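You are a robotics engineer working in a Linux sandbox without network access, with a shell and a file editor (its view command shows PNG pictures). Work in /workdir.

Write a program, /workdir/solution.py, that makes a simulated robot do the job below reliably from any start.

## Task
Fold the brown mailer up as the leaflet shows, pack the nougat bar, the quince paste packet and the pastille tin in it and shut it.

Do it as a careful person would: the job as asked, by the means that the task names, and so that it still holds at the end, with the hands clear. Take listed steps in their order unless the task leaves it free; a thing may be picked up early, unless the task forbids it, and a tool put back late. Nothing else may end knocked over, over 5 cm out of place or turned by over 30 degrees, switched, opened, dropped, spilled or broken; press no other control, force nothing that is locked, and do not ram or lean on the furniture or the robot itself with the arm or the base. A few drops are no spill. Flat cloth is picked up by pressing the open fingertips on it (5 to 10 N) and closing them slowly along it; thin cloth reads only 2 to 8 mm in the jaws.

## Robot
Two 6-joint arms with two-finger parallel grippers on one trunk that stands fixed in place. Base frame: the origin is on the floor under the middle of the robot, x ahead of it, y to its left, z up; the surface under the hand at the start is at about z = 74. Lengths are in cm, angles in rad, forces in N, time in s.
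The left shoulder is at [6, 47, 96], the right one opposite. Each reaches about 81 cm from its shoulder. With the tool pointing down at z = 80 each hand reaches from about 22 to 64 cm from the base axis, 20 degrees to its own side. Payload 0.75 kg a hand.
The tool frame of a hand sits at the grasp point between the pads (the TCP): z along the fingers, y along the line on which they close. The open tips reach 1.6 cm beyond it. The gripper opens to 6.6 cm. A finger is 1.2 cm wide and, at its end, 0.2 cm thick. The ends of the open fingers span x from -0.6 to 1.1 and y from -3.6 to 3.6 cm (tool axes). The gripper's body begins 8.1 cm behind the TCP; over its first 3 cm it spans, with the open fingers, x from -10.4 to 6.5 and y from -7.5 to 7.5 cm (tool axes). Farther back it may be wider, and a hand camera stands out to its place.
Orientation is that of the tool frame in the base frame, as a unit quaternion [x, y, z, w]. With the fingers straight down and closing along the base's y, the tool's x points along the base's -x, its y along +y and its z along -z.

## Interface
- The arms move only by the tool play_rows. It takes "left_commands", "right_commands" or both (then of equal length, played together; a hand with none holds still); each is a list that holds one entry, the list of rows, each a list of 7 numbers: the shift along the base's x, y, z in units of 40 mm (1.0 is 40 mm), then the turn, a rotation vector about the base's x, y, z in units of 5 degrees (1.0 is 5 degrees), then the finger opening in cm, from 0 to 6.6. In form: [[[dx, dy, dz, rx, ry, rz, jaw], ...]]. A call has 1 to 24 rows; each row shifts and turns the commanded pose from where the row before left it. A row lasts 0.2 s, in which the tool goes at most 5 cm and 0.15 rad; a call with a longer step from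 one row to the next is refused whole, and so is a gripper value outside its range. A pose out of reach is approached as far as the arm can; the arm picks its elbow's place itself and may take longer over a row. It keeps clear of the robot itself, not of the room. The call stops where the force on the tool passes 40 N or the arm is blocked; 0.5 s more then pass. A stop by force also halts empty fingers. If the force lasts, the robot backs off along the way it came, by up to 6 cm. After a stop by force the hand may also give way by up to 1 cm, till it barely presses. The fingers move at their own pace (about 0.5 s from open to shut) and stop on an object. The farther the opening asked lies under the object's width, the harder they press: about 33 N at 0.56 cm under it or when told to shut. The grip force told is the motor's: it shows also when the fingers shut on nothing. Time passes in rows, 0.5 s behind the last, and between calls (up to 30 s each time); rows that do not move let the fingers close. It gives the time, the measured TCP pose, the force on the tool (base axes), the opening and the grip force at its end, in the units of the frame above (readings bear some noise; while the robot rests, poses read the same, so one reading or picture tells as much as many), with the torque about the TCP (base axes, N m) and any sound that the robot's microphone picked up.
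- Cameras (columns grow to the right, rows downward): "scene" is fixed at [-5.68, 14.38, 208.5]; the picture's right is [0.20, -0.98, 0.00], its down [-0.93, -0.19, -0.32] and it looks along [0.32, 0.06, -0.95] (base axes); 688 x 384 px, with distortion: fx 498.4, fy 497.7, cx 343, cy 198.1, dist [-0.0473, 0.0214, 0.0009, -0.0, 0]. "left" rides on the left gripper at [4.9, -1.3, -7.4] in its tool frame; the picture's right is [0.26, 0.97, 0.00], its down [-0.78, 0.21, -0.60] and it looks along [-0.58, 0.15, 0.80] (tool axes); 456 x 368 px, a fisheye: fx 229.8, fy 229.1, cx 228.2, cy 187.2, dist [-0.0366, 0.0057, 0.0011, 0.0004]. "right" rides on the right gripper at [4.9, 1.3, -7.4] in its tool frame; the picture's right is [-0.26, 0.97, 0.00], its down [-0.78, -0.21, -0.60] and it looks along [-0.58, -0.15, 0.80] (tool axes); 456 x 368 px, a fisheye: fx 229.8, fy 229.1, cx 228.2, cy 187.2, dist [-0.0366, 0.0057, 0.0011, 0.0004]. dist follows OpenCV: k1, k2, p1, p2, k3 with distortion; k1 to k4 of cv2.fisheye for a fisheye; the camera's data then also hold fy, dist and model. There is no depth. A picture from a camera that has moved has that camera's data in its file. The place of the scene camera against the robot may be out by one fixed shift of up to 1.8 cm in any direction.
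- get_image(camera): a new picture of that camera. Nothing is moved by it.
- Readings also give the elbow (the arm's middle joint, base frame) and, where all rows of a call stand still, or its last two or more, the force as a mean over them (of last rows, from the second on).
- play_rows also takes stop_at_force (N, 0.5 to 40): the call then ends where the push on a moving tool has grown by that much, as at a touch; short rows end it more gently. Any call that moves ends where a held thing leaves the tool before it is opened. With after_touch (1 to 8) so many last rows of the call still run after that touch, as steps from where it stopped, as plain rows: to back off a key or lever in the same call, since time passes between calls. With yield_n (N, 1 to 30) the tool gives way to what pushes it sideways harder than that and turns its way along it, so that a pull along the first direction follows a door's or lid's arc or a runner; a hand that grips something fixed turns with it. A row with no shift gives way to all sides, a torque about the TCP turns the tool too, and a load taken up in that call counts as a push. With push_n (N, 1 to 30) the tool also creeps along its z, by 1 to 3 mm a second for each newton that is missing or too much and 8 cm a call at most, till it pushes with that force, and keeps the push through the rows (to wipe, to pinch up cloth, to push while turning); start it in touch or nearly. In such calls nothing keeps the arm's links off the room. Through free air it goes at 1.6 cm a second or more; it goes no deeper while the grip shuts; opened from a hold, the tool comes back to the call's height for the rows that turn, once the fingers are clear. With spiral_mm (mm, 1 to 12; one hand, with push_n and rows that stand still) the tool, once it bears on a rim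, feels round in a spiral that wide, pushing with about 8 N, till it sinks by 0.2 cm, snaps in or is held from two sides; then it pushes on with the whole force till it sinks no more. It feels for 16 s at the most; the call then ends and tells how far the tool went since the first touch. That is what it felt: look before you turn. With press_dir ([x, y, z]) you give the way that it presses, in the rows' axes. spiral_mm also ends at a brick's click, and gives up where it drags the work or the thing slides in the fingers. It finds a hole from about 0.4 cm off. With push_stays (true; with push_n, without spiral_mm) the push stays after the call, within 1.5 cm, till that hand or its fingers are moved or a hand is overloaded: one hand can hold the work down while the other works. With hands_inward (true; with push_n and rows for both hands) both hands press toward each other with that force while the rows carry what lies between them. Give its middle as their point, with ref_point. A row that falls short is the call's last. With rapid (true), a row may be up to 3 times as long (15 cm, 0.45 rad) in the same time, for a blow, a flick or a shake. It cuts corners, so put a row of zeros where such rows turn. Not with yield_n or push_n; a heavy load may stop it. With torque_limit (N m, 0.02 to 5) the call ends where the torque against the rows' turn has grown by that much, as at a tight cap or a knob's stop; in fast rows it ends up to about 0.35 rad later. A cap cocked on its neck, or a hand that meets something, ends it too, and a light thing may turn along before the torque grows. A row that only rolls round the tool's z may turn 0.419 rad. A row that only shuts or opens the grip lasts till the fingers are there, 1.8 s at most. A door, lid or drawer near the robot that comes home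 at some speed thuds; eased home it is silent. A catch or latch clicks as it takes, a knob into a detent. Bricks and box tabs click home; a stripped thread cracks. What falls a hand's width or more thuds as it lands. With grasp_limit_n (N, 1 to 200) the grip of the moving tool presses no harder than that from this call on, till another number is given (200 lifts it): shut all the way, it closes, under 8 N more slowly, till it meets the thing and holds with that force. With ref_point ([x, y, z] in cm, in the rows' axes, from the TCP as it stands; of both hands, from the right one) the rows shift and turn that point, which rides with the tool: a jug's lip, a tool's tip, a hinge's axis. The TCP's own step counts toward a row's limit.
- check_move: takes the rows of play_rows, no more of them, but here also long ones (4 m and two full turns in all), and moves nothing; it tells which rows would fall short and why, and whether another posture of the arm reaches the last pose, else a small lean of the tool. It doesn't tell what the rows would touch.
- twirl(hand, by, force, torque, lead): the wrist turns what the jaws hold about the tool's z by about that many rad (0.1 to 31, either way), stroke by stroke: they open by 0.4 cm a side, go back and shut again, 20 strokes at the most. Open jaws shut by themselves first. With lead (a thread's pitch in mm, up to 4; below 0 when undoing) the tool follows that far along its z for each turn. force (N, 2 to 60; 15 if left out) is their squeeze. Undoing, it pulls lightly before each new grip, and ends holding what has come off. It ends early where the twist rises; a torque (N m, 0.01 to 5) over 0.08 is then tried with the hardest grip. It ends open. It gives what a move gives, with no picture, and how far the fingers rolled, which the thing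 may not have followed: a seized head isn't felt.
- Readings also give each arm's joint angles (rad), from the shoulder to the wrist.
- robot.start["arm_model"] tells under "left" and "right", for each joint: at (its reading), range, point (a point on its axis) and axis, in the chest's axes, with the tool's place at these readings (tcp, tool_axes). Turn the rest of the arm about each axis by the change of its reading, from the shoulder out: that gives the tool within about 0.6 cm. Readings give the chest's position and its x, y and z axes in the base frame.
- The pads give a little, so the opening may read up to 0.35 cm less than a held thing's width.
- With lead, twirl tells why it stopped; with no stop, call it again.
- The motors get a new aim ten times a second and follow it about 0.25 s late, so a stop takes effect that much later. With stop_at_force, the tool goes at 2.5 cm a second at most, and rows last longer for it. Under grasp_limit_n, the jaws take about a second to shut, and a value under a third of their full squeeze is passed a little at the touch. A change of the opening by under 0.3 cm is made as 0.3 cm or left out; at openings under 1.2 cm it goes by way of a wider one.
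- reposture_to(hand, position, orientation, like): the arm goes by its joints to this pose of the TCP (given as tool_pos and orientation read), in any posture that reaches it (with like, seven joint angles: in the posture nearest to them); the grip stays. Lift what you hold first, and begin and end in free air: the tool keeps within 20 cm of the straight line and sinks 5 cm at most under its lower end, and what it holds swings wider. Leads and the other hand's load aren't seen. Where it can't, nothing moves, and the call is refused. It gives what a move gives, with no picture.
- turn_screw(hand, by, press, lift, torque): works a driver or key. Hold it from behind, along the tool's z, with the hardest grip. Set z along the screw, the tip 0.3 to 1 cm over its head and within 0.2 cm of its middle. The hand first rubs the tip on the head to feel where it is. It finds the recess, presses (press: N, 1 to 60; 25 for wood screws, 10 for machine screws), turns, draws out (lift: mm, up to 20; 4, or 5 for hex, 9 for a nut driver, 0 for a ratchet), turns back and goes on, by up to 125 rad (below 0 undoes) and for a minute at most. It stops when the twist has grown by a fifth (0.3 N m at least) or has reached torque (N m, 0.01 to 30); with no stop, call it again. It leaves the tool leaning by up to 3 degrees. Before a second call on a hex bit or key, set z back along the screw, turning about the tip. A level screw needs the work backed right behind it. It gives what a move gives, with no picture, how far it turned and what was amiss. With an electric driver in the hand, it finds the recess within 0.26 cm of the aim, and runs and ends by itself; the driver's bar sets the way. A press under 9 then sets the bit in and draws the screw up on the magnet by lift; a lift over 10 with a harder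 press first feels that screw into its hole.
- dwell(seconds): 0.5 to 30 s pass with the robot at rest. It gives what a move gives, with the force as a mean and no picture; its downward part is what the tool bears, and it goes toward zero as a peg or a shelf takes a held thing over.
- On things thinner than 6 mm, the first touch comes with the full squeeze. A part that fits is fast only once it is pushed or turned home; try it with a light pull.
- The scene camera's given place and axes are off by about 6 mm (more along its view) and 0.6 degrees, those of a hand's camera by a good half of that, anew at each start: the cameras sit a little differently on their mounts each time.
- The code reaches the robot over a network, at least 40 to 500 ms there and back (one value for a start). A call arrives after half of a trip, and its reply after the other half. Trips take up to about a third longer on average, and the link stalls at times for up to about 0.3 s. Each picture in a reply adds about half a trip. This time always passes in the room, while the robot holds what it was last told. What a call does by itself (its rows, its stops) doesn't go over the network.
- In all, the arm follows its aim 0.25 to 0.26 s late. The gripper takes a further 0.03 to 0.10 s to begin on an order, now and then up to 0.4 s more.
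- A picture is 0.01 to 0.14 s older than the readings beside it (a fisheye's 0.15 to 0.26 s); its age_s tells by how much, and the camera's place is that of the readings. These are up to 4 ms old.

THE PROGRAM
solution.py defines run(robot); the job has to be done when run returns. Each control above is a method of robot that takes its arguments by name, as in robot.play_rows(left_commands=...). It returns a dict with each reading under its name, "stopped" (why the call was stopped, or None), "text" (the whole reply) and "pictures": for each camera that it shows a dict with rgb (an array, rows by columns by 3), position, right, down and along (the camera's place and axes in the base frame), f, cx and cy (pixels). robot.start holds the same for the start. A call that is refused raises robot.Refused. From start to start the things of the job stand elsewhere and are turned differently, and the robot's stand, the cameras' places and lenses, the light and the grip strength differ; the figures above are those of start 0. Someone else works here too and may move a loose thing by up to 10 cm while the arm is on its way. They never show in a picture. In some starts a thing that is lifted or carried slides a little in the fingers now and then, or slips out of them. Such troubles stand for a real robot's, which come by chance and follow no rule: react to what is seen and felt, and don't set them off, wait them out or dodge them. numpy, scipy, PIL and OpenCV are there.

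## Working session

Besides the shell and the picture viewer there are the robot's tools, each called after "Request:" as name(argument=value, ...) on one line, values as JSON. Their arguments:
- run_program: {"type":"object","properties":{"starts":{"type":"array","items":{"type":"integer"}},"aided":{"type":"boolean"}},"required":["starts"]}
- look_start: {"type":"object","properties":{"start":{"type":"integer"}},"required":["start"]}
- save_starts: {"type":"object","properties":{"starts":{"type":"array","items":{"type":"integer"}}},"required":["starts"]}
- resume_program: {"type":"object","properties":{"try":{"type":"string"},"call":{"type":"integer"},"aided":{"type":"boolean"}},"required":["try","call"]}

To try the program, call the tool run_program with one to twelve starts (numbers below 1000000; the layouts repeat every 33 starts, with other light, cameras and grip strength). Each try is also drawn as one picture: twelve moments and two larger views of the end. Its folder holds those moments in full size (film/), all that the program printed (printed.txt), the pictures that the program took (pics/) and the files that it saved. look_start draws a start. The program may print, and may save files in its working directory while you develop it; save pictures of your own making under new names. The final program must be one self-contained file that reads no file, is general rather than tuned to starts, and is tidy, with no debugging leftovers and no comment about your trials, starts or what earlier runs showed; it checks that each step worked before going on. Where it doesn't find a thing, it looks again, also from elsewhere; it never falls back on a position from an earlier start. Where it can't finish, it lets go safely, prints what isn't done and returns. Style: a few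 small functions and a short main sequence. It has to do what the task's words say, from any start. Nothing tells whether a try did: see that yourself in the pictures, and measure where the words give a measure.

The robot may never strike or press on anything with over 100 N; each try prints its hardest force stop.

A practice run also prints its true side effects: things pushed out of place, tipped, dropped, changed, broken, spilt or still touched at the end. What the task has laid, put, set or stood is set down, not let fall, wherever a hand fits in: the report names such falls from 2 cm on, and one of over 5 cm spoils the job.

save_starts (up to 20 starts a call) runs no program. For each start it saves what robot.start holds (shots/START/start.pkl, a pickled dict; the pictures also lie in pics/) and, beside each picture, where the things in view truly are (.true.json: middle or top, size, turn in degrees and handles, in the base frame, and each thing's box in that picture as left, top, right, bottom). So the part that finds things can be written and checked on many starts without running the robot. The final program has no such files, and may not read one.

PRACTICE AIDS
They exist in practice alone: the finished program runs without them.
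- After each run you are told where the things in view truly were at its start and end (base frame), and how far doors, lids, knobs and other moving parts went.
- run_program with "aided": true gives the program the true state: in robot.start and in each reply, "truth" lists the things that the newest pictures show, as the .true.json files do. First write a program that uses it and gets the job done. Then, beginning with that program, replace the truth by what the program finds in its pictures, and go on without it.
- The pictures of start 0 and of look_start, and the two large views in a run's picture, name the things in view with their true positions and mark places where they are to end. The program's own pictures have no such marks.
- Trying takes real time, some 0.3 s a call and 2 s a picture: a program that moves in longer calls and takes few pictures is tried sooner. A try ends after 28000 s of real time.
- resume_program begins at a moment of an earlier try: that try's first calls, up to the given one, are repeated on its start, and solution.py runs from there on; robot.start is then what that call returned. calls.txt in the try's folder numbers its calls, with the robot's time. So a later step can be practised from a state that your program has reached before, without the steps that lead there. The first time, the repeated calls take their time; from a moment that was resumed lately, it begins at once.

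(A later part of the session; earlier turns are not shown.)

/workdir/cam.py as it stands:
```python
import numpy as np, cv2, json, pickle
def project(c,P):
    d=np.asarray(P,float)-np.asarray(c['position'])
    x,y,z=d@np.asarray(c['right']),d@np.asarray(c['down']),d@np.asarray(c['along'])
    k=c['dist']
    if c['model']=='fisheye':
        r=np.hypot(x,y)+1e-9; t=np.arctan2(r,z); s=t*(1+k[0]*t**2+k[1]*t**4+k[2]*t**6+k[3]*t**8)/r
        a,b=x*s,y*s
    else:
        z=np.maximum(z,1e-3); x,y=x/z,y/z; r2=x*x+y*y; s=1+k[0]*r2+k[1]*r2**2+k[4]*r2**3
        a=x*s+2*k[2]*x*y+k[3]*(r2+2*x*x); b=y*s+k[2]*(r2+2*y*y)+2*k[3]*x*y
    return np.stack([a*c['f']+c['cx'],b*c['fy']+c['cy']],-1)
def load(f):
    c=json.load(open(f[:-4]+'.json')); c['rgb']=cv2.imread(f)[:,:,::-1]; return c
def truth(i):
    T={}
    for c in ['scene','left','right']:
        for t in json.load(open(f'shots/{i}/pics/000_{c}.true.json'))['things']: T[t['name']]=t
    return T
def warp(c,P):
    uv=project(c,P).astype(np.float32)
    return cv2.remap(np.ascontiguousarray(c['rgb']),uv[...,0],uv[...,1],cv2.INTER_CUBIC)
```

```bash
cd /workdir; cat exp.py; cat loc.py; cat sim.py
```

```text
FLAT={**dict.fromkeys(CREASES,0.0),'pose':np.zeros(4)}
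def ramp(a,*knots): return [np.interp(a,[k[0] for k in knots],[k[i] for k in knots]) for i in range(1,len(knots[0]))]
def riding(panel,point,R,jaw,angles):
    S,t=fold({**FLAT,**angles})[panel]; return S@point+t,S@R,jaw
def opt(b,name,*choices):
    if LOCAL and name in PAR: return choices[PAR[name]]
    return choices[b.seed%len(choices)]
class Job(devify(Hands)):
    bias=np.zeros(4)
    def see(s,*cams):
        if not LOCAL: s.picture('scene')
        s.cheat(); n=s.look(*cams); d=s.x['pose']-s.pose()-s.bias; print('  look',n,d[[0,1,3]])
        if np.abs(d[:2]).max()>.6 or abs(d[3])>2.5: s.x['pose']=s.pose()+s.bias; print('  LOST')
    def peek(s):
        if not LOCAL: s.view('scene')
    def both(s,make,**how): return s.move({h:s.placed(h,make(h)) for h in HANDS},**how)
    def wait(s,t):
        while t>0: s.note(s.robot.dwell(seconds=min(t,30))); t-=30
    def drag(s,goal):
        R=tool((-1,0.35),18); s.move({h:[(*w,0) for w in s.swing(h,*s.placed(h,[((14,0,7),R)])[0][:2])] for h in HANDS},step=4,angle=.14,free=True)
        s.both(lambda h:[((14,0,0.5),)],free=True,rest=1); s.both(lambda h:[(None,)],rest=6,push_n=4,press_dir=[0,0,-1]); s.show('press','left',False)
        start=s.x['pose']; path={h:[] for h in HANDS}
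        for t in np.linspace(0,1,6)[1:]:
            s.x['pose']=start+t*(goal-start)
            for h in HANDS: path[h]+=s.placed(h,[((14,0,0.35),R)])
        s.move(path,step=1.2,rest=1,push_n=3,press_dir=[0,0,-1]); s.show('dragged','left',False)
        s.both(lambda h:[((14,0,4),)],step=1,free=True); s.both(lambda h:[((15,0,10),None,6.6)],free=True); s.see(*HANDS)
    def scoop(s,h,edge,out,eye,L,name,variants,to=36):
        arm=s.arm[h]
        for n,(tilt,N,mode) in enumerate(variants):
            R=tool(-out[:2],tilt,eye); W=lambda r,z,jaw=6.6:finger(np.r_[edge,z]+r*out,R,jaw,out)
            if n==0: s.fly(h,W(1,6),W(.6,1.5)); s.see(h)
            s.go(h,W(.55,1.2),W(.55,.3),step=.8,free=True); s.go(h,(None,),rest=3,push_n=2,press_dir=-Z); s.show(f'down',h,False)
            if LOCAL and 'trace' in PAR: s.robot.trace=lambda r:print('   T',s.arm[h].fk(r.d.qpos[r.qi[h]])[0].round(2),r.touch(h+' finger'))
            p=s.aim(h); s.go(h,(p-.15*Z,),(None,None,4.4),rest=2); up=lambda z,lag=1.2:(p+z*Z-out*(L-np.sqrt(L*L-max(0,z-lag)**2)),)
            how=dict(push_n=N,press_dir=-out) if mode=='f' else {}
            s.go(h,(None,None,4.4 if how else 0),rest=3,**how,**({} if how else dict(grasp_limit_n=N))); s.show(f'in {arm.opening}',h,False); z0=s.at(h)[2]; H=polar(L,to)[1]+1.2
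            if mode=='d':
                row=[]
                for z in np.arange(.8,3.1,.3):
                    s.go(h,up(z)); A=s.truth[f'brown mailer {name} wall']['now']; dz=s.at(h)[2]-z0; row.append(f"{A:.1f}/{dz-polar(L,A)[1]:.2f}/{arm.opening:.1f}/{(s.at(h)-s.aim(h))@out:.1f}")
                    if arm.opening<.2: break
                print('  steps',tilt,N,*row)
            else: s.go(h,*[up(z) for z in np.r_[np.linspace(.1,1.5,8),np.linspace(1.75,H,14)]],**how); s.peek(); s.show(f'lift {tilt,N,mode} {arm.opening}',h)
            z=max(3,s.at(h)[2]); s.go(h,(s.aim(h)+.5*out+.5*Z,None,6.6),W(1.3,z),W(1.3,1.8),step=1.2,free=True,grasp_limit_n=200); s.see(h); s.show('off',h,False); A=s.ang()
            if mode!='d' and A[name]+(A[h+' top']+2*A[h+' outer'] if 'inner' in name else 0)>4: return
        raise Failed('scoop')
    def lift(s,h,edge,out,eye,L,tilt,pre,more,speed,down,H,N=0,first=False):
        R=tool(-out[:2],tilt,eye); W=lambda r,z,jaw=6.6:finger(np.r_[edge,z]+r*out,R,jaw,out); jaw0=6.6 if tilt<35 else 4
        if first: s.fly(h,W(1,6,jaw0))
        s.go(h,W(.6,1.6,jaw0),W(.5,.3,jaw0),step=1,free=True); s.go(h,(None,),rest=3,push_n=2,press_dir=-Z)
        z0=s.aim(h)[2]-W(0,0,jaw0)[0][2]; jaw=jaw0-2*(.5+pre)/np.cos(np.radians(tilt))*(tilt<35)
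        if tilt>=35: jaw=jaw0
        s.go(h,W(-pre,z0-down,jaw),step=.3,rest=2); tip=lambda:s.at(h)+(s.axes(h).T@s.arm[h].pose()[1][:,1])*np.sign((s.axes(h).T@s.arm[h].pose()[1][:,1])@out)*s.arm[h].opening/2
        t0=tip(); slid=((s.pose()+s.bias-s.x['pose'])[:3]@s.axes(h))@out
        zs=np.r_[np.arange(-down,1.2,speed),np.linspace(1.2,H,2+int((H-1.2)/max(speed,.3)))]
        s.go(h,*[W(-pre-more*np.clip(z/1.2,0,1)-(L-np.sqrt(L*L-max(0,z-.4)**2)),z0+z,0 if N else jaw) for z in zs[1:]],**({'grasp_limit_n':N} if N else {}))
        t1=tip(); return W,f'{tilt} {pre} {more} {speed} {down} {N} | in {(t0-np.r_[edge,0])@out:.2f} slid {slid:.1f} end {(t1-np.r_[edge,0])@out:.2f} dz {t1[2]-t0[2]:.2f}'
    def trials(s,h,edge,out,eye,L,name,tilts,n,H):
        rng=np.random.default_rng(s.seed+s.calls); c=lambda *a:a[rng.integers(len(a))]
        for k in range(n):
            W,text=s.lift(h,edge,out,eye,L,c(*tilts),c(.3,.6,.9),c(0,.5),c(.12,.3),c(0,.3),H,c(0,0,0,3),k==0)
            if k==0 or H>3: s.peek()
            A=s.ang(); a=A[name]+(A[h+' top']+2*A[h+' outer'] if 'inner' in name else 0); print('T',name[:7],H,text,f'A {a:.1f}',f"({A[h+' outer']:.0f})" if 'inner' in name else '')
            z=max(1.8,s.at(h)[2]-1); s.go(h,W(1.3,z,6.6 if s.arm[h].jaw!=4 else 4),W(1.3,1.6,6.6),step=1.2,free=True,grasp_limit_n=200)
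            s.x['pose']=s.pose()+s.bias; A=s.ang()
            if A[name]>(2.5 if H<3 else 4): print('set',A[name]); return True
    def pinch(s,h,panel,point,R,rise):
        p,S,_=riding(panel,np.array(point),R,0,{panel:rise}); edge=PANELS[panel][1][:,0].max(); z=S[:,2]
        W=lambda u,h:finger((u,p[1]+(u-p[0])*z[1]/z[0],h),S,6.6,X)
        s.fly(h,W(edge+1.5,4)); s.go(h,W(edge+1,.5),step=1,free=True,rest=1); s.go(h,W(p[0]+.4,.5),step=.8); s.show('under',h)
        s.go(h,(p,S,0),step=.7,rest=2); s.show('pinch',h)
def variants(b,*V):
    i=PAR.get('var',0) if LOCAL else b.seed; return [V[(i+j)%len(V)] for j in range(len(V))]
def place(b):
    print('calib',b.calibrate(),b.x['pose']-b.pose(),np.degrees(b.x['left joints']),np.degrees(b.x['right joints'])); b.bias=b.x['pose']-b.pose()
    b.seed=int(abs(b.bias[3])*1e4); b.scoops=0; shift(b,39,2,-88)
def shift(b,x,y=0,yaw=-91.):
    goal=np.array([x,y,74,yaw])
    for _ in range(3):
        d=np.abs(b.x['pose']-goal)
        if d[0]<.8 and d[1]<1.5 and d[3]<3: break
        b.drag(goal)
def front(b):
    h='right'; U=5; b.hold('left',0,2.3,tool((-1,0),36,-Y),0,18); b.show('hold','left',False)
    if not LOCAL and b.seed%8<2: b.scoop(h,(U,-12.1),-Y,-X,6.45,'front',[(8,N,'d') for N in(10,3,6,15)])
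    b.scoop(h,(U,-12.1),-Y,-X,6.45,'front',variants(b,(8,9,'j'),(8,13,'j'),(8,9,'f'),(12,10,'j'),(8,13,'f')))
    def W(a):
        r,low,tilt,pitch,jaw=ramp(a,(10,6.2,1,8,0,6.6),(20,6.2,1.5,8,0,6.6),(45,6.45,1.2,14,0,6.6),(70,5.6,.3,20,5,5),(110,5,0,20,15,3),(150,5,0,15,20,3)); p=polar(r,a)+polar(.135,a-90)-[0,low]
        return finger((U+.5,-5.65-p[0],p[1]+.135),turn(Y,pitch)@tool((0,1),tilt,-X),jaw,-Y)
    a0=10; F=lambda z:finger((U,-12.8,z),tool((0,1),8,-X),6.6,-Y); b.go(h,F(.4),free=True); b.go(h,(None,),rest=2,push_n=1,press_dir=-Z); b.go(h,(None,None,4.6),(b.aim(h)+(0,1.1,.2),None,6.6),step=.4); b.show('under',h)
    for a1 in(95,141,'dwell',70):
        if a1=='dwell': t=opt(b,'dw',45,10,30,20); b.wait(t); b.peek(); b.show(f'dwelt {t}',h,False); continue
        b.go(h,*[W(a) for a in np.linspace(a0,a1,9)],step=1.2,rest=1); b.peek(); b.show(f'front {a1}',h); a0=a1
    b.up(h); b.up('left'); b.see(*HANDS); b.show('out',h)
def wing(b):
    shift(b,35,3,-97); b.hold('left',2,14.5,tool((-1,.6),34),0,12); b.show('hold','left',False)
    b.scoop('right',(13.9,18.6),X,-Y,5.65,'right wing',variants(b,(12,4,'j'),(12,6,'j'),(12,8,'j'),(20,6,'j'))); b.up('left',(0,-6,10))
def back(b):
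    h='right'; b.hold('left',0,-2.4,tool((-.6,1),15,Y),0,16); b.show('hold','left',False); b.see(h)
    R=turn(Z,10)@tool((-1,0),90); point=np.array([10.2,16.3,.135]); b.pinch(h,'right wing',point,R,40)
    def W(a,top=72): return riding('right wing',point,R,0,{'back':a,'lid':min(0,top-a),'right wing':ramp(a,(0,40),(50,25))[0]})
    a0=0
    for a1 in(72,110,146):
        b.go(h,*[W(a) for a in np.linspace(a0,a1,6)[1:]],step=1.2,rest=1); b.peek(); b.show(f'back {a1}',h); a0=a1
    t=opt(b,'dw',20,60,10,40); b.wait(t); b.peek(); b.show(f'dwelt {t}',h,False)
    b.go(h,W(125,65),W(105,58),W(88,52),step=1.2); p,S,_=W(88,52); b.go(h,(None,None,4),rest=1); b.go(h,(p-7*S[:,2],),free=True); b.up('left'); b.see(*HANDS); b.show('out',h)
def ears(b,h,ws=(1,-1)):
    for w in ws:
        def W(a,z=2.2): p=polar(3.6,a)+polar(.7,a-90)*(1 if a<60 else .5); return (9+p[0],w*(5.65-p[1]),z),tool((-1,0),52),0
        b.fly(h,((19,w*8.4,7),*W(0)[1:]),((16.5,w*8.4,2.5),)); b.go(h,((12.6,w*8.2,2.2),),free=True); a0=0
        for a1 in(60,110,142):
            b.go(h,*[W(a) for a in np.linspace(a0,a1,6)],step=.8,rest=1); b.peek(); b.show(f'ear {a1}',h,at=(5,0,3),zoom=1.4); a0=a1
        b.go(h,*[W(a) for a in(120,90)],((14,w*2.5,2.5),),((19,w*2.5,6),),step=1.2); b.see(h); b.show('out',h,at=(5,0,3),zoom=1.4)
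def rears(b): b.hold('left',4.5,-1.8,tool((-1,.15),30,-Y),0,18); ears(b,'right')
def side(b,h): b.scoop(h,(22.92,0),X,-Y,6.62,h+' inner',[(20,4,'j'),(20,6,'j'),(30,4,'j'),(14,3,'j'),(14,4,'j'),(20,3,'j')],60)
def tips(P,Q):
    d=np.subtract(Q,P); return (P[0]+d[0]/2,0,P[1]+d[1]/2),tool((-1,0),np.degrees(np.arctan2(-d[1],d[0]))),np.hypot(*d)
ROLL=[((19,2.3),(19.9,1.1)),((16.3,5.2),(17.9,2.1)),((12.6,7.4),(14.1,3.3)),((10,8.1),(11.7,4.2)),((7.2,8.4),(10.1,4.9)),((5.4,6.6),(9.7,4.6)),((5.6,4.3),(9.7,3.4)),((6.9,3),(9.6,2.5)),((8,2.7),(9.5,2.5))]
def roll(b,h):
    kw=dict(eye=(9,-24,26),at=(10*SIDE[h],0,4),zoom=1.3)
    b.go(h,tips((25,4),(25.9,2.8)),tips((23,2.2),(23.9,1)),step=1,free=True)
    for P,Q in ROLL: b.go(h,tips(P,Q),step=.5); b.peek(); b.show('roll',h,**kw)
    b.go(h,(None,None,0),rest=4); b.peek(); b.show('pinch',h,**kw); print('opening',b.arm[h].opening)
    b.go(h,(None,None,4),rest=2); b.show('open',h,**kw); b.up(h); b.view(h); b.view('scene'); b.show('out',h)
STEPS=[('place',place),('front',front),('wing',wing),('back',back),('end',lambda b:None),('rears',rears),('rside',lambda b:side(b,'right')),('rroll',lambda b:roll(b,'right'))]
def tests(b):
    print('calib',b.calibrate(),b.x['pose']-b.pose()); b.bias=b.x['pose']-b.pose(); b.seed=int(abs(b.bias[3])*1e4); h='right'; n=PAR.get('n',2) if LOCAL else 18
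    if b.truth['nougat bar']['centre'][1]>40:
        shift(b,42.5,4,-84); b.hold('left',-2,2.3,tool((-1,.2),36,-Y),0,20); b.show('hold','left',False); b.fly(h,((6,-12,8),tool((0,1),10,-X),6.6)); b.see(h); b.bias=b.x['pose']-b.pose(); print(b.bias)
        b.trials(h,(4,-12.1),-Y,-X,6.45,'front',(10,15,21),n,1.75) or b.trials(h,(4,-12.1),-Y,-X,6.45,'front',(15,21),n//3,3.8)
    else:
        shift(b,35,3,-97); b.hold('left',2,14.5,tool((-1,.6),34),0,15); b.show('hold','left',False); b.fly(h,((15,18,6),tool((-1,0),25),6.6)); b.see(h); b.bias=b.x['pose']-b.pose(); print(b.bias)
        b.trials(h,(13.9,18.6),X,-Y,5.65,'right wing',(14,25,42),n-3,1.55) or b.trials(h,(13.9,18.6),X,-Y,5.65,'right wing',(14,25,42),n//3,3.6); b.up('left',(0,-6,10)); b.hold('left',2,0,tool((-1,.4),25),0,18)
    b.up(h); b.fly(h,((22,0,6),tool((-1,0),25),6.6)); b.see(h); b.bias=b.x['pose']-b.pose()
    b.trials(h,(22.92,0),X,-Y,6.62,'right inner',(14,25,42),n//3,5.5)
if 'TESTS' in (PAR if LOCAL else ['TESTS']): FIRST=[('tests',tests)]
else: FIRST=STEPS
class Start(Job):
    def __init__(s,robot): super().__init__(robot); s.x['pose']=s.pose()
def run(robot): play(Start,robot,STEPS if robot.start['time_s']>1 or LOCAL and 'at' in PAR else FIRST)
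"""python loc.py START [x,y,yaw|-] [par=val ...] [at=STEP to=STEP]: build and run on my stand-in"""
import sim,sys,time,os,traceback,pickle
PARTS=open('parts').read().split(); src='\n\n'.join(open(p).read() for p in PARTS); open('build.py','w').write(src)
def val(v):
    try: return eval(v,{},{})
    except Exception: return v
a=sys.argv[1:]; pose=eval(a[1]) if len(a)>1 and a[1]!='-' else None; par={k:val(v) for k,v in(x.split('=') for x in a[2:])}
r=sim.Robot(int(a[0]),par,pose); r.key=f"/workdir/tmp/ck_{par.get('ck',a[0])}_"; os.chdir('tmp'); G={'ECHO':par.get('echo',1),'PAR':par,'LAST':par.get('to')}; t=time.time()
if 'at' in par: G['RESUME']=par['at'],r.load(par['at'])
try: exec(compile(src,'/workdir/build.py','exec'),G); G['run'](r)
except Exception: traceback.print_exc()
print('real',round(time.time()-t),'calls',r.n,'hardest',round(r.hard))
if r.film: r.film=r.film[par.get('f0',0):][:30]; r.save(par.get('out','a')+'.png',6)
"""My own MuJoCo stand-in for the robot and the mailer (guessed physics), to debug paths before a real try."""
import os; os.environ['OPENBLAS_NUM_THREADS']='1'; os.environ['OMP_NUM_THREADS']='1'
import pickle,sys,copy,time,numpy as np,mujoco,cv2
from scipy.spatial.transform import Rotation as Rot
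from cam import truth
G={}; exec(open('/workdir/motion.py').read(),G); exec(open('/workdir/vision.py').read(),G)
Arm,PANELS,CREASES,TIP,JOINTS,turn,frame=(G[k] for k in 'Arm PANELS CREASES TIP JOINTS turn frame'.split())
KP=np.array([350,265,227,60,60,30.]); FR=KP*G['SLACK']; HANDS=('left','right')
GOODS={'nougat bar':(.06,'.75 .62 .12'),'quince paste packet':(.05,'.9 .4 .16'),'pastille tin':(.05,'.36 .24 .6')}
PAR=dict(my=0.8,fric=.1,rho=0.045,top=178,mu=0.45,muf=1.0,neg=-120,roll=100)
f=lambda a,s=1:' '.join(f'{v*s:.6g}' for v in np.ravel(a))
quat=lambda R:f(np.roll(Rot.from_matrix(R).as_quat(),1))
def xml(start,T,par):
    A='';B='';ACT='';EQ=''
    for sg in(-1,1):
        A+=f'<mesh name="fin{sg}" vertex="{f([(x,sg*y,z) for z,xs,ys in((1.6,(-.15,.95),(0,.15)),(-3.4,(-1.8,1.9),(.4,2.5)),(-5,(-2.3,2.9),(.5,2.9)),(-8.1,(-3.2,2.5),(.8,3.6))) for x in xs for y in ys],.01)}"/>'
    for h in HANDS:
        a=Arm(start,h); s=''; tcp=a.tip0-a.R0@TIP; prev=np.zeros(3); col='contype="2" conaffinity="1" rgba=".2 .2 .21 1" mass="0" margin="0"'
        for j in range(6):
            s+=f'<body pos="{f(a.points[j]-prev,.01)}" gravcomp="1"><inertial pos="0 0 0" mass=".4" diaginertia=".002 .002 .002"/><joint name="{h}{j}" axis="{f(a.axes[j])}" ref="{a.q0[j]}" armature="{KP[j]*6e-4}" damping="{KP[j]*.1}" frictionloss="{FR[j]}" solreffriction=".004 1" solimpfriction=".999 .9999 .001"/>'; prev=a.points[j]
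            if j in(1,3,4): s+=f'<geom name="{h} link{j}" type="capsule" size=".03" fromto="{f(a.points[j-(j==3)]-prev,.01)} {f(a.points[j+1]-prev,.01)}" {col}/>'
            ACT+=f'<position name="{h}{j}" joint="{h}{j}" kp="{KP[j]}"/>'
        s+=f'<body name="{h}" pos="{f(tcp-prev,.01)}" quat="{quat(a.R0)}" gravcomp="1"><geom name="{h} rail" type="box" size=".02 .074 .014" pos="-.008 0 -.095" {col}/><geom name="{h} motor" type="box" size=".028 .03 .03" pos="0 0 -.125" {col}/><geom name="{h} d405" type="box" size=".04 .022 .016" pos="-.064 0 -.098" {col}/><geom name="{h} eye" type="box" size=".017 .02 .014" pos=".048 {.013*(1 if h=="right" else -1)} -.095" {col} group="3"/>'
        for sg in(-1,1):
            s+=f'<body gravcomp="1"><inertial pos="0 0 0" mass=".05" diaginertia="1e-4 1e-4 1e-4"/><joint name="{h}f{sg}" type="slide" axis="0 {sg} 0" armature=".5" damping="150" range="-.001 .034"/><geom name="{h} finger{sg}" type="mesh" mesh="fin{sg}" {col} friction="{par["muf"]}" condim="4"/></body>'
        EQ+=f'<joint joint1="{h}f1" joint2="{h}f-1" solref=".003 1" solimp=".99 .999 .001"/>'; ACT+=f'<position name="{h}f" joint="{h}f1" kp="23000" forcerange="-66 66"/>'
        B+=s+'</body>'*7
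    def panel(n,origin):
        nonlocal A
        p,o=PANELS[n]; here=np.array([*o[0],.135]) if p else np.zeros(3); area=cv2.contourArea(o.astype(np.float32)); L=np.linalg.norm(o[1]-o[0]); MY=par['my']*L/100; K=MY/.26
        attr=f'name="{n}" mass="{area*par["rho"]/1000}" rgba=".68 .56 .39 1" friction="{par["mu"]}" contype="1" conaffinity="1"'
        if len(o)==4 and 'inner' not in n or n=='tuck': g=f'<geom type="box" pos="{f(np.r_[(o.max(0)+o.min(0))/2,.135]-here,.01)}" size="{f(np.r_[(o.max(0)-o.min(0))/2,.135],.01)}" {attr} {"group=%r"%"3" if n=="tuck" else ""}/>'
        else: g=f'<geom type="mesh" mesh="{n}" {attr}/>'
        A+=f'<mesh name="{n}" vertex="{f([np.r_[q,w]-here for q in o for w in(0,.27)],.01)}"/>'
        if n=='tuck': g+='<geom type="mesh" mesh="tuck" contype="0" conaffinity="0" mass="0" rgba=".68 .56 .39 1"/>'
        kids=''.join(panel(c,here) for c in PANELS if PANELS[c][0]==n)
        if not p: return g+kids
        hi=par['roll'] if n.endswith((' top',' inner')) else par['top']
        return f'<body name="{n}" pos="{f(here-origin,.01)}"><joint name="{n}" axis="{f([*(o[1]-o[0]),0])}" stiffness="{K}" damping="{MY*.06}" armature="1e-5" frictionloss="{MY*par["fric"]}" solreffriction=".004 1" solimpfriction=".9999 .9999 .001" range="{f(np.radians([par["neg"],hi]))}" solreflimit=".004 1" solimplimit=".99 .999 .001"/>{g}{kids}</body>'
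    m=T['brown mailer']; B+=f'<body name="base" pos="{f([*m["centre"][:2],74],.01)}" quat="{quat(turn([0,0,1],m["yaw"]))}"><freejoint name="base"/>{panel("base",None)}</body>'
    for s,sg in(('left',-1),('right',1)): EQ+=f'<connect name="{s} tab" site1="{s} a" site2="{s} b" active="false" solref=".02 1"/>'; B=B.replace(f'<joint name="{s} inner"',f'<site name="{s} a" pos="{sg*.0642} {-sg*.054} 0"/><joint name="{s} inner"').replace('<freejoint name="base"/>',f'<freejoint name="base"/><site name="{s} b" pos="{sg*.0867} 0 .00225"/>')
    for n,(ms,c) in GOODS.items():
        t=T[n]; B+=f'<body name="{n}" pos="{f(t["centre"],.01)}" quat="{quat(turn([0,0,1],t["yaw"]))}"><freejoint name="{n}"/><geom name="{n}" type="box" size="{f(t["size"],.005)}" mass="{ms}" rgba="{c} 1" friction=".5" contype="1" conaffinity="1"/></body>'
    return f'''<mujoco><compiler angle="radian"/><option timestep=".001" integrator="implicitfast" cone="elliptic" impratio="10"/><default><geom solref=".003 1" solimp=".98 .999 .001" friction=".3"/></default><asset>{A}</asset><worldbody>
    <geom name="table" type="plane" size="2 2 .1" pos="0 0 .74" rgba=".58 .58 .6 1" contype="1" conaffinity="1"/><geom name="platform" type="box" size=".2 .6 .03" pos="-.04 0 .803" rgba=".18 .18 .19 1" contype="0" conaffinity="0"/>{B}</worldbody><equality>{EQ}</equality><actuator>{ACT}</actuator></mujoco>'''
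RAYS={}
def rays(c):
    key=(c['model'],c['f'],c['cx'])
    if key not in RAYS:
        H,W=c['rgb'].shape[:2]; u,v=np.meshgrid(np.arange(W),np.arange(H)); K=np.array([[c['f'],0,c['cx']],[0,c['fy'],c['cy']],[0,0,1]])
        if c['model']=='fisheye':
            a,b=(u-c['cx'])/c['f'],(v-c['cy'])/c['fy']; r=np.hypot(a,b)+1e-9; t=r.copy(); k=c['dist']
            for _ in range(8): t=r/np.polyval([k[3],k[2],k[1],k[0],1],t*t)
            RAYS[key]=np.dstack([a/r*np.sin(t),b/r*np.sin(t),np.cos(t)]),r<1.0
        else:
            p=cv2.undistortPoints(np.dstack([u,v]).reshape(-1,1,2).astype(float),K,np.array(c['dist'])).reshape(H,W,2); RAYS[key]=np.dstack([p,0*u+1]),u>=0
    return RAYS[key]
class Robot:
    class Refused(Exception): pass
    def __init__(s,i,par={},pose=None,seed=0,pics=True):
        st=pickle.load(open(f'/workdir/shots/{i%33}/start.pkl','rb')); T=truth(i%33); s.par={**PAR,**par}; s.rng=r=np.random.default_rng(i+seed)
        for n in GOODS: T.setdefault(n,dict(truth(0)[n],centre=[60,-20,74.8]))
        if pose:
            T['brown mailer'].update(centre=[pose[0],pose[1],74.1],yaw=pose[2])
            for n,c in zip(GOODS,((30,52),(28,-45),(42,50))): T[n].update(centre=[*c,74.8])
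        s.m=m=mujoco.MjModel.from_xml_string(xml(st,T,s.par)); s.d=d=mujoco.MjData(m); s.arm={h:Arm(st,h) for h in HANDS}; s.st=st; s.pics=pics
        s.qi={h:[m.joint(f'{h}{j}').qposadr[0] for j in range(6)] for h in HANDS}; s.ci=np.array([m.joint(n).qposadr[0] for n in CREASES]); s.ji=np.array([m.joint(n).id for n in CREASES]); s.K0=m.jnt_stiffness[s.ji].copy(); s.top=np.array([np.zeros(len(CREASES)),np.full(len(CREASES),.26)])
        s.zero={h:r.normal(size=6)*np.radians([.4,.2,.3,.6,1.5,.8]) for h in HANDS}; s.mount={h:r.normal(size=3)*[.3,.22,.4] for h in HANDS}; s.scene=r.normal(size=6)*[.7,.7,.7,.006,.006,.006]
        s.cmd={};s.qc={};s.jaw={};s.cam={};s.stay={h:None for h in HANDS}; s.film=[]; s.warned=set(); s.n=0; s.hard=0
        for h,a in s.arm.items():
            s.qc[h]=a.q.copy(); p,R,_=a.fk(a.q); s.cmd[h]=(p-R@TIP,R); s.jaw[h]=6.6; d.qpos[s.qi[h]]=a.q+s.zero[h]
            for sg in(-1,1): d.joint(f'{h}f{sg}').qpos=.033
            c=st['pictures'][h]; s.cam[h]=(c['position']-s.cmd[h][0])@R,R.T@np.array([c[k] for k in('right','down','along')]).T
        s.run(.3); s.start={**st,**s.rep(),'pictures':{c:s.picture(c) for c in('left','right','scene')}}
    def store(s,name,mark):
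        d=s.d; pickle.dump((mark,{k:getattr(d,k).copy() for k in('qpos','qvel','ctrl','eq_active','qacc_warmstart')},d.time,s.top,s.cmd,s.qc,s.jaw),open(s.key+name+'.pkl','wb'))
    def load(s,name):
        mark,D,s.d.time,s.top,s.cmd,s.qc,s.jaw=pickle.load(open(s.key+name+'.pkl','rb'))
        for k,v in D.items(): getattr(s.d,k)[:]=v
        s.crease(); mujoco.mj_forward(s.m,s.d); return mark
    def crease(s):
        q=s.d.qpos[s.ci]; ref,lim=s.top; y=abs(q-ref)>lim; lim[y]=np.maximum(lim,abs(q)*.42+.14)[y]; ref[y]=np.clip(ref,q-lim,q+lim)[y]
        lo=np.maximum(.26,abs(q)*.33+.14); y=(abs(q-ref)>lo)&(abs(q-ref)>.7*lim); ref[y]+=(np.sign(q-ref)*(abs(q-ref)-lo)*.01/7)[y]
        s.m.qpos_spring[s.ci]=ref; s.m.jnt_stiffness[s.ji]=s.K0*.26/lim*(1+.1*(lim-.26))
    def q(s,h): return s.d.qpos[s.qi[h]]-s.zero[h]
    def force(s,h,real=False):
        p,R,J=s.arm[h].fk(s.q(h)); J=J.copy(); J[:3]=(J[:3]+np.cross(J[3:].T,-R@TIP).T)/100
        tau=s.d.qfrc_constraint[s.qi[h]]
        tau=np.sign(tau)*np.maximum(abs(tau)-FR*1.05,0)+(0 if real else .7*np.clip(tau,-FR,FR))
        return np.linalg.solve(J@J.T+np.diag([0,0,0,1,1,1])*1e-3+1e-6*np.eye(6),J@tau)[:3]
    def run(s,t):
        m,d=s.m,s.d
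        for _ in range(round(t/.02)):
            for h in HANDS:
                i=m.actuator(f'{h}0').id; goal=s.qc[h]+s.zero[h]; d.ctrl[i:i+6]=goal if d.time==0 else d.ctrl[i:i+6]+(goal-d.ctrl[i:i+6])*.17
                j=(s.jaw[h]-.56*(s.jaw[h]<.05))/200; d.ctrl[i+6]=j if d.time==0 else d.ctrl[i+6]+np.clip(j-d.ctrl[i+6],-.0014,.0014)
                if s.jaw[h]<.05 and d.joint(f'{h}f1').qpos[0]<.0002: d.ctrl[i+6]=0
            mujoco.mj_step(m,d,10); s.crease(); mujoco.mj_step(m,d,10); s.crease()
            for side in HANDS:
                e=m.equality(side+' tab').id
                if not d.eq_active[e] and np.linalg.norm(d.site(side+' a').xpos-d.site(side+' b').xpos)<.003: d.eq_active[e]=1; s.sound+=' a click'
        for c in d.contact:
            a,b=sorted([m.geom(c.geom1).name,m.geom(c.geom2).name],key=lambda n:not n.endswith(('rail','motor','d405','eye','link1','link3','link4')))
            if a.endswith(('rail','motor','d405','eye','link1','link3','link4')) and c.dist<0: s.warn(f'{a} touches {b}')
    sound=''; trace=None
    def touch(s,prefix):
        out={}; w=np.zeros(6); b=s.d.body('base'); B=b.xmat.reshape(3,3)
        for i,c in enumerate(s.d.contact):
            n=[s.m.geom(c.geom1).name,s.m.geom(c.geom2).name]
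            for k in(0,1):
                if n[k].startswith(prefix):
                    mujoco.mj_contactForce(s.m,s.d,i,w); F=(c.frame.reshape(3,3).T@w[:3])*(1 if k==0 else -1); o=out.setdefault(n[1-k],[np.zeros(3),None]); o[0]+=F@B; o[1]=((c.pos-b.xpos)*100)@B
        return ' '.join(f'{n}:{F.round(1)}@{p.round(2)}' for n,(F,p) in out.items())
    def warn(s,w):
        if (w,s.n//3) not in s.warned: s.warned.add((w,s.n//3)); print(f'   !! call {s.n}: {w}')
    def clear(s):
        m=s.m; P=lambda h:[m.geom(f'{h} {n}').id for n in('rail','motor','d405','eye','finger1','finger-1','link3','link4')]
        for A,B,w in((P('left'),P('right'),'hands'),(P('left')+P('right'),[m.geom('platform').id],'platform')):
            x,a,b=min((mujoco.mj_geomDistance(m,s.d,a,b,.04,None),a,b) for a in A for b in B)
            if x<.03: s.warn(f'near {m.geom(a).name} / {m.geom(b).name} {int(x*100)}')
    def aim(s,h,p,R):
        a=s.arm[h]; q,miss=a.ik(p+R@TIP,R,s.qc[h])
        if miss>.1 or not a.allows(q): s.warn(f'{h} out of reach {q.round(2)}'); return False
        if abs(q-s.qc[h]).max()>.25: s.warn(f'{h} fast joints {q.round(2)}')
        s.qc[h]=q; s.cmd[h]=(p,R); return True
    def play_rows(s,left_commands=None,right_commands=None,push_n=None,press_dir=None,push_stays=False,grasp_limit_n=None,**kw):
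        rows={h:r[0] for h,r in zip(HANDS,(left_commands,right_commands)) if r}; s.n+=1; s.sound=''; stopped=None; text=''
        for h in rows:
            s.stay[h]=None
            if grasp_limit_n: s.m.actuator(f'{h}f').forcerange[0]=-2*min(33,grasp_limit_n)
        def creep(h):
            R=s.cmd[h][1]; w=np.array(press_dir if press_dir is not None else R[:,2],float); w/=np.linalg.norm(w); F=-s.force(h,True)@w
            return w*(max(.16,push_n*.02) if abs(F)<.5 else np.clip((push_n-F)*.02,-.25,.25)),F
        for _ in range(30 if push_n else 0):
            c={h:creep(h) for h in rows}
            if all(F>.7*push_n for _,F in c.values()): break
            for h in rows: s.aim(h,s.cmd[h][0]+c[h][0],s.cmd[h][1])
            s.run(.1)
        for k in range(len(next(iter(rows.values())))):
            for half in range(2):
                for h,r in rows.items():
                    row=np.array(r[k]); p,R=s.cmd[h]; p=p+row[:3]*2; s.jaw[h]=row[6]; assert np.linalg.norm(row[:3])<=1.2501 and np.linalg.norm(row[3:6])*5<=8.6
                    if push_n: p=p+creep(h)[0]
                    if not s.aim(h,p,Rot.from_rotvec(np.radians(row[3:6])*2.5).as_matrix()@R): text='out of reach'
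                s.run(.1)
                if s.trace and half: s.trace(s)
            s.clear(); F=max(np.linalg.norm(s.force(h)) for h in rows); s.hard=max(s.hard,F)
            if F>40: stopped=f'force in row {k}'; s.warn(stopped)
            if stopped or text:
                for h in (HANDS if stopped else rows): s.qc[h]=s.q(h); p,R,_=s.arm[h].fk(s.qc[h]); s.cmd[h]=(p-R@TIP,R)
                break
        s.run(.8); return s.rep(stopped,text+s.sound)
    def dwell(s,seconds): s.run(seconds); return s.rep()
    def truth(s):
        d=s.d; out=[]
        for n,name in [('base','brown mailer')]+[(n,n) for n in GOODS]:
            b=d.body(n); R=b.xmat.reshape(3,3); out.append(dict(name=name,centre=[round(float(v),1) for v in b.xpos*100+R[:,2]*.135*(n=='base')],yaw=np.degrees(np.arctan2(R[1,0],R[0,0])),tilt=np.degrees(np.arccos(min(1,R[2,2])))))
        for n in CREASES:
            name={'front':'front wall','back':'back wall','tuck':'tuck flap'}.get(n,n).replace('outer','outer wall').replace(' top',' wall top').replace('inner','inner wall').replace('wing','lid wing')
            out.append(dict(name='brown mailer '+name,now=float(np.degrees(d.joint(n).qpos[0]))))
        return out
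    def rep(s,stopped=None,text=''):
        r=dict(time_s=round(s.d.time,1),text=text,stopped=stopped,truth=s.truth(),pictures={})
        for h,a in s.arm.items():
            p,R,_=a.fk(s.q(h)); q=np.zeros(7); q[JOINTS]=s.q(h); o=s.d.joint(f'{h}f1').qpos[0]*200
            r.update({h+'_tool_pos':p-R@TIP,h+'_orientation':Rot.from_matrix(R).as_quat(),h+'_joint angles':q.round(3),h+'_opening':round(max(0,o),2),h+'_force':s.force(h),h+'_grasp_force':min(33,max(0,(o-s.jaw[h])*59))})
        return r
    def render(s,eye,D,groups=(1,1,1,0,0,0)):
        H,W=D.shape[:2]; n=H*W; g=np.zeros(n,np.int32); dist=np.zeros(n); nm=np.zeros(3*n)
        mujoco.mj_multiRay(s.m,s.d,np.array(eye)/100,np.ascontiguousarray(D).ravel(),np.array(groups,np.uint8),True,-1,g,dist,nm,n,5.)
        nm=nm.reshape(n,3); L=np.array([.35,-.45,.82]); shade=.62+.2*nm[:,2]+.28*np.maximum(nm@L,0)
        return (np.where(g[:,None]<0,.7,s.m.geom_rgba[g,:3]*shade[:,None])*255).reshape(H,W,3)
    def picture(s,name):
        c=dict(s.st['pictures'][name]); D,ok=rays(c)
        if name=='scene': eye=np.array(c['position'])+s.scene[:3]; A=Rot.from_rotvec(s.scene[3:]).as_matrix()@np.array([c[k] for k in('right','down','along')]).T
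        else:
            p,R,_=s.arm[name].fk(s.q(name)); c['position']=p-R@TIP+R@s.cam[name][0]; c['right'],c['down'],c['along']=(R@s.cam[name][1]).T
            b=s.d.body(name); R=b.xmat.reshape(3,3); eye=b.xpos*100+R@(s.cam[name][0]+s.mount[name]+[0,0,.0]); A=R@s.cam[name][1]
        c['rgb']=(s.render(eye,D@A.T)*ok[...,None]+s.rng.normal(size=D.shape)*2).clip(0,255).astype(np.uint8); return c
    def get_image(s,camera): s.n+=1; s.run(.2); return {**s.rep(),'pictures':{camera:s.picture(camera)}}
    def snap(s,tag,eye=(38,-34,30),at=(5,0,6),zoom=1.0):
        b=s.d.body('base'); R=b.xmat.reshape(3,3); B=turn([0,0,1],np.degrees(np.arctan2(R[1,0],R[0,0]))); z=B@(np.array(at)-eye); z=z/np.linalg.norm(z); x=np.cross(z,[0,0,1]); x/=np.linalg.norm(x)
        u,v=np.meshgrid(np.linspace(-.4,.4,300)/zoom,np.linspace(-.32,.32,240)/zoom); im=s.render(b.xpos*100+B@eye,z+u[...,None]*x+v[...,None]*np.cross(z,x),(1,1,1,1,0,0))
        im=im.clip(0,255).astype(np.uint8); im[cv2.Canny(im,12,30)>0]//=2; im=np.ascontiguousarray(im[:,:,::-1]); cv2.putText(im,tag[:34],(3,12),0,.42,(0,0,160),1); s.film.append(im)
    def save(s,path,cols=5):
        F=s.film+[s.film[0]*0]*(-len(s.film)%cols); cv2.imwrite(path,np.vstack([np.hstack(F[k:k+cols]) for k in range(0,len(F),cols)]))
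if __name__=='__main__':
    t=time.time(); r=Robot(0,pose=(35,0,-90)); print(time.time()-t); t=time.time(); r.run(5); print(time.time()-t); r.snap('a'); print(time.time()-t)
    cv2.imwrite('tmp/a.png',np.hstack([r.start['pictures']['right']['rgb'][:,:,::-1],r.start['pictures']['scene']['rgb'][:368,:,::-1],cv2.resize(r.film[0],(460,368))])); print(r.truth()[:6])
```

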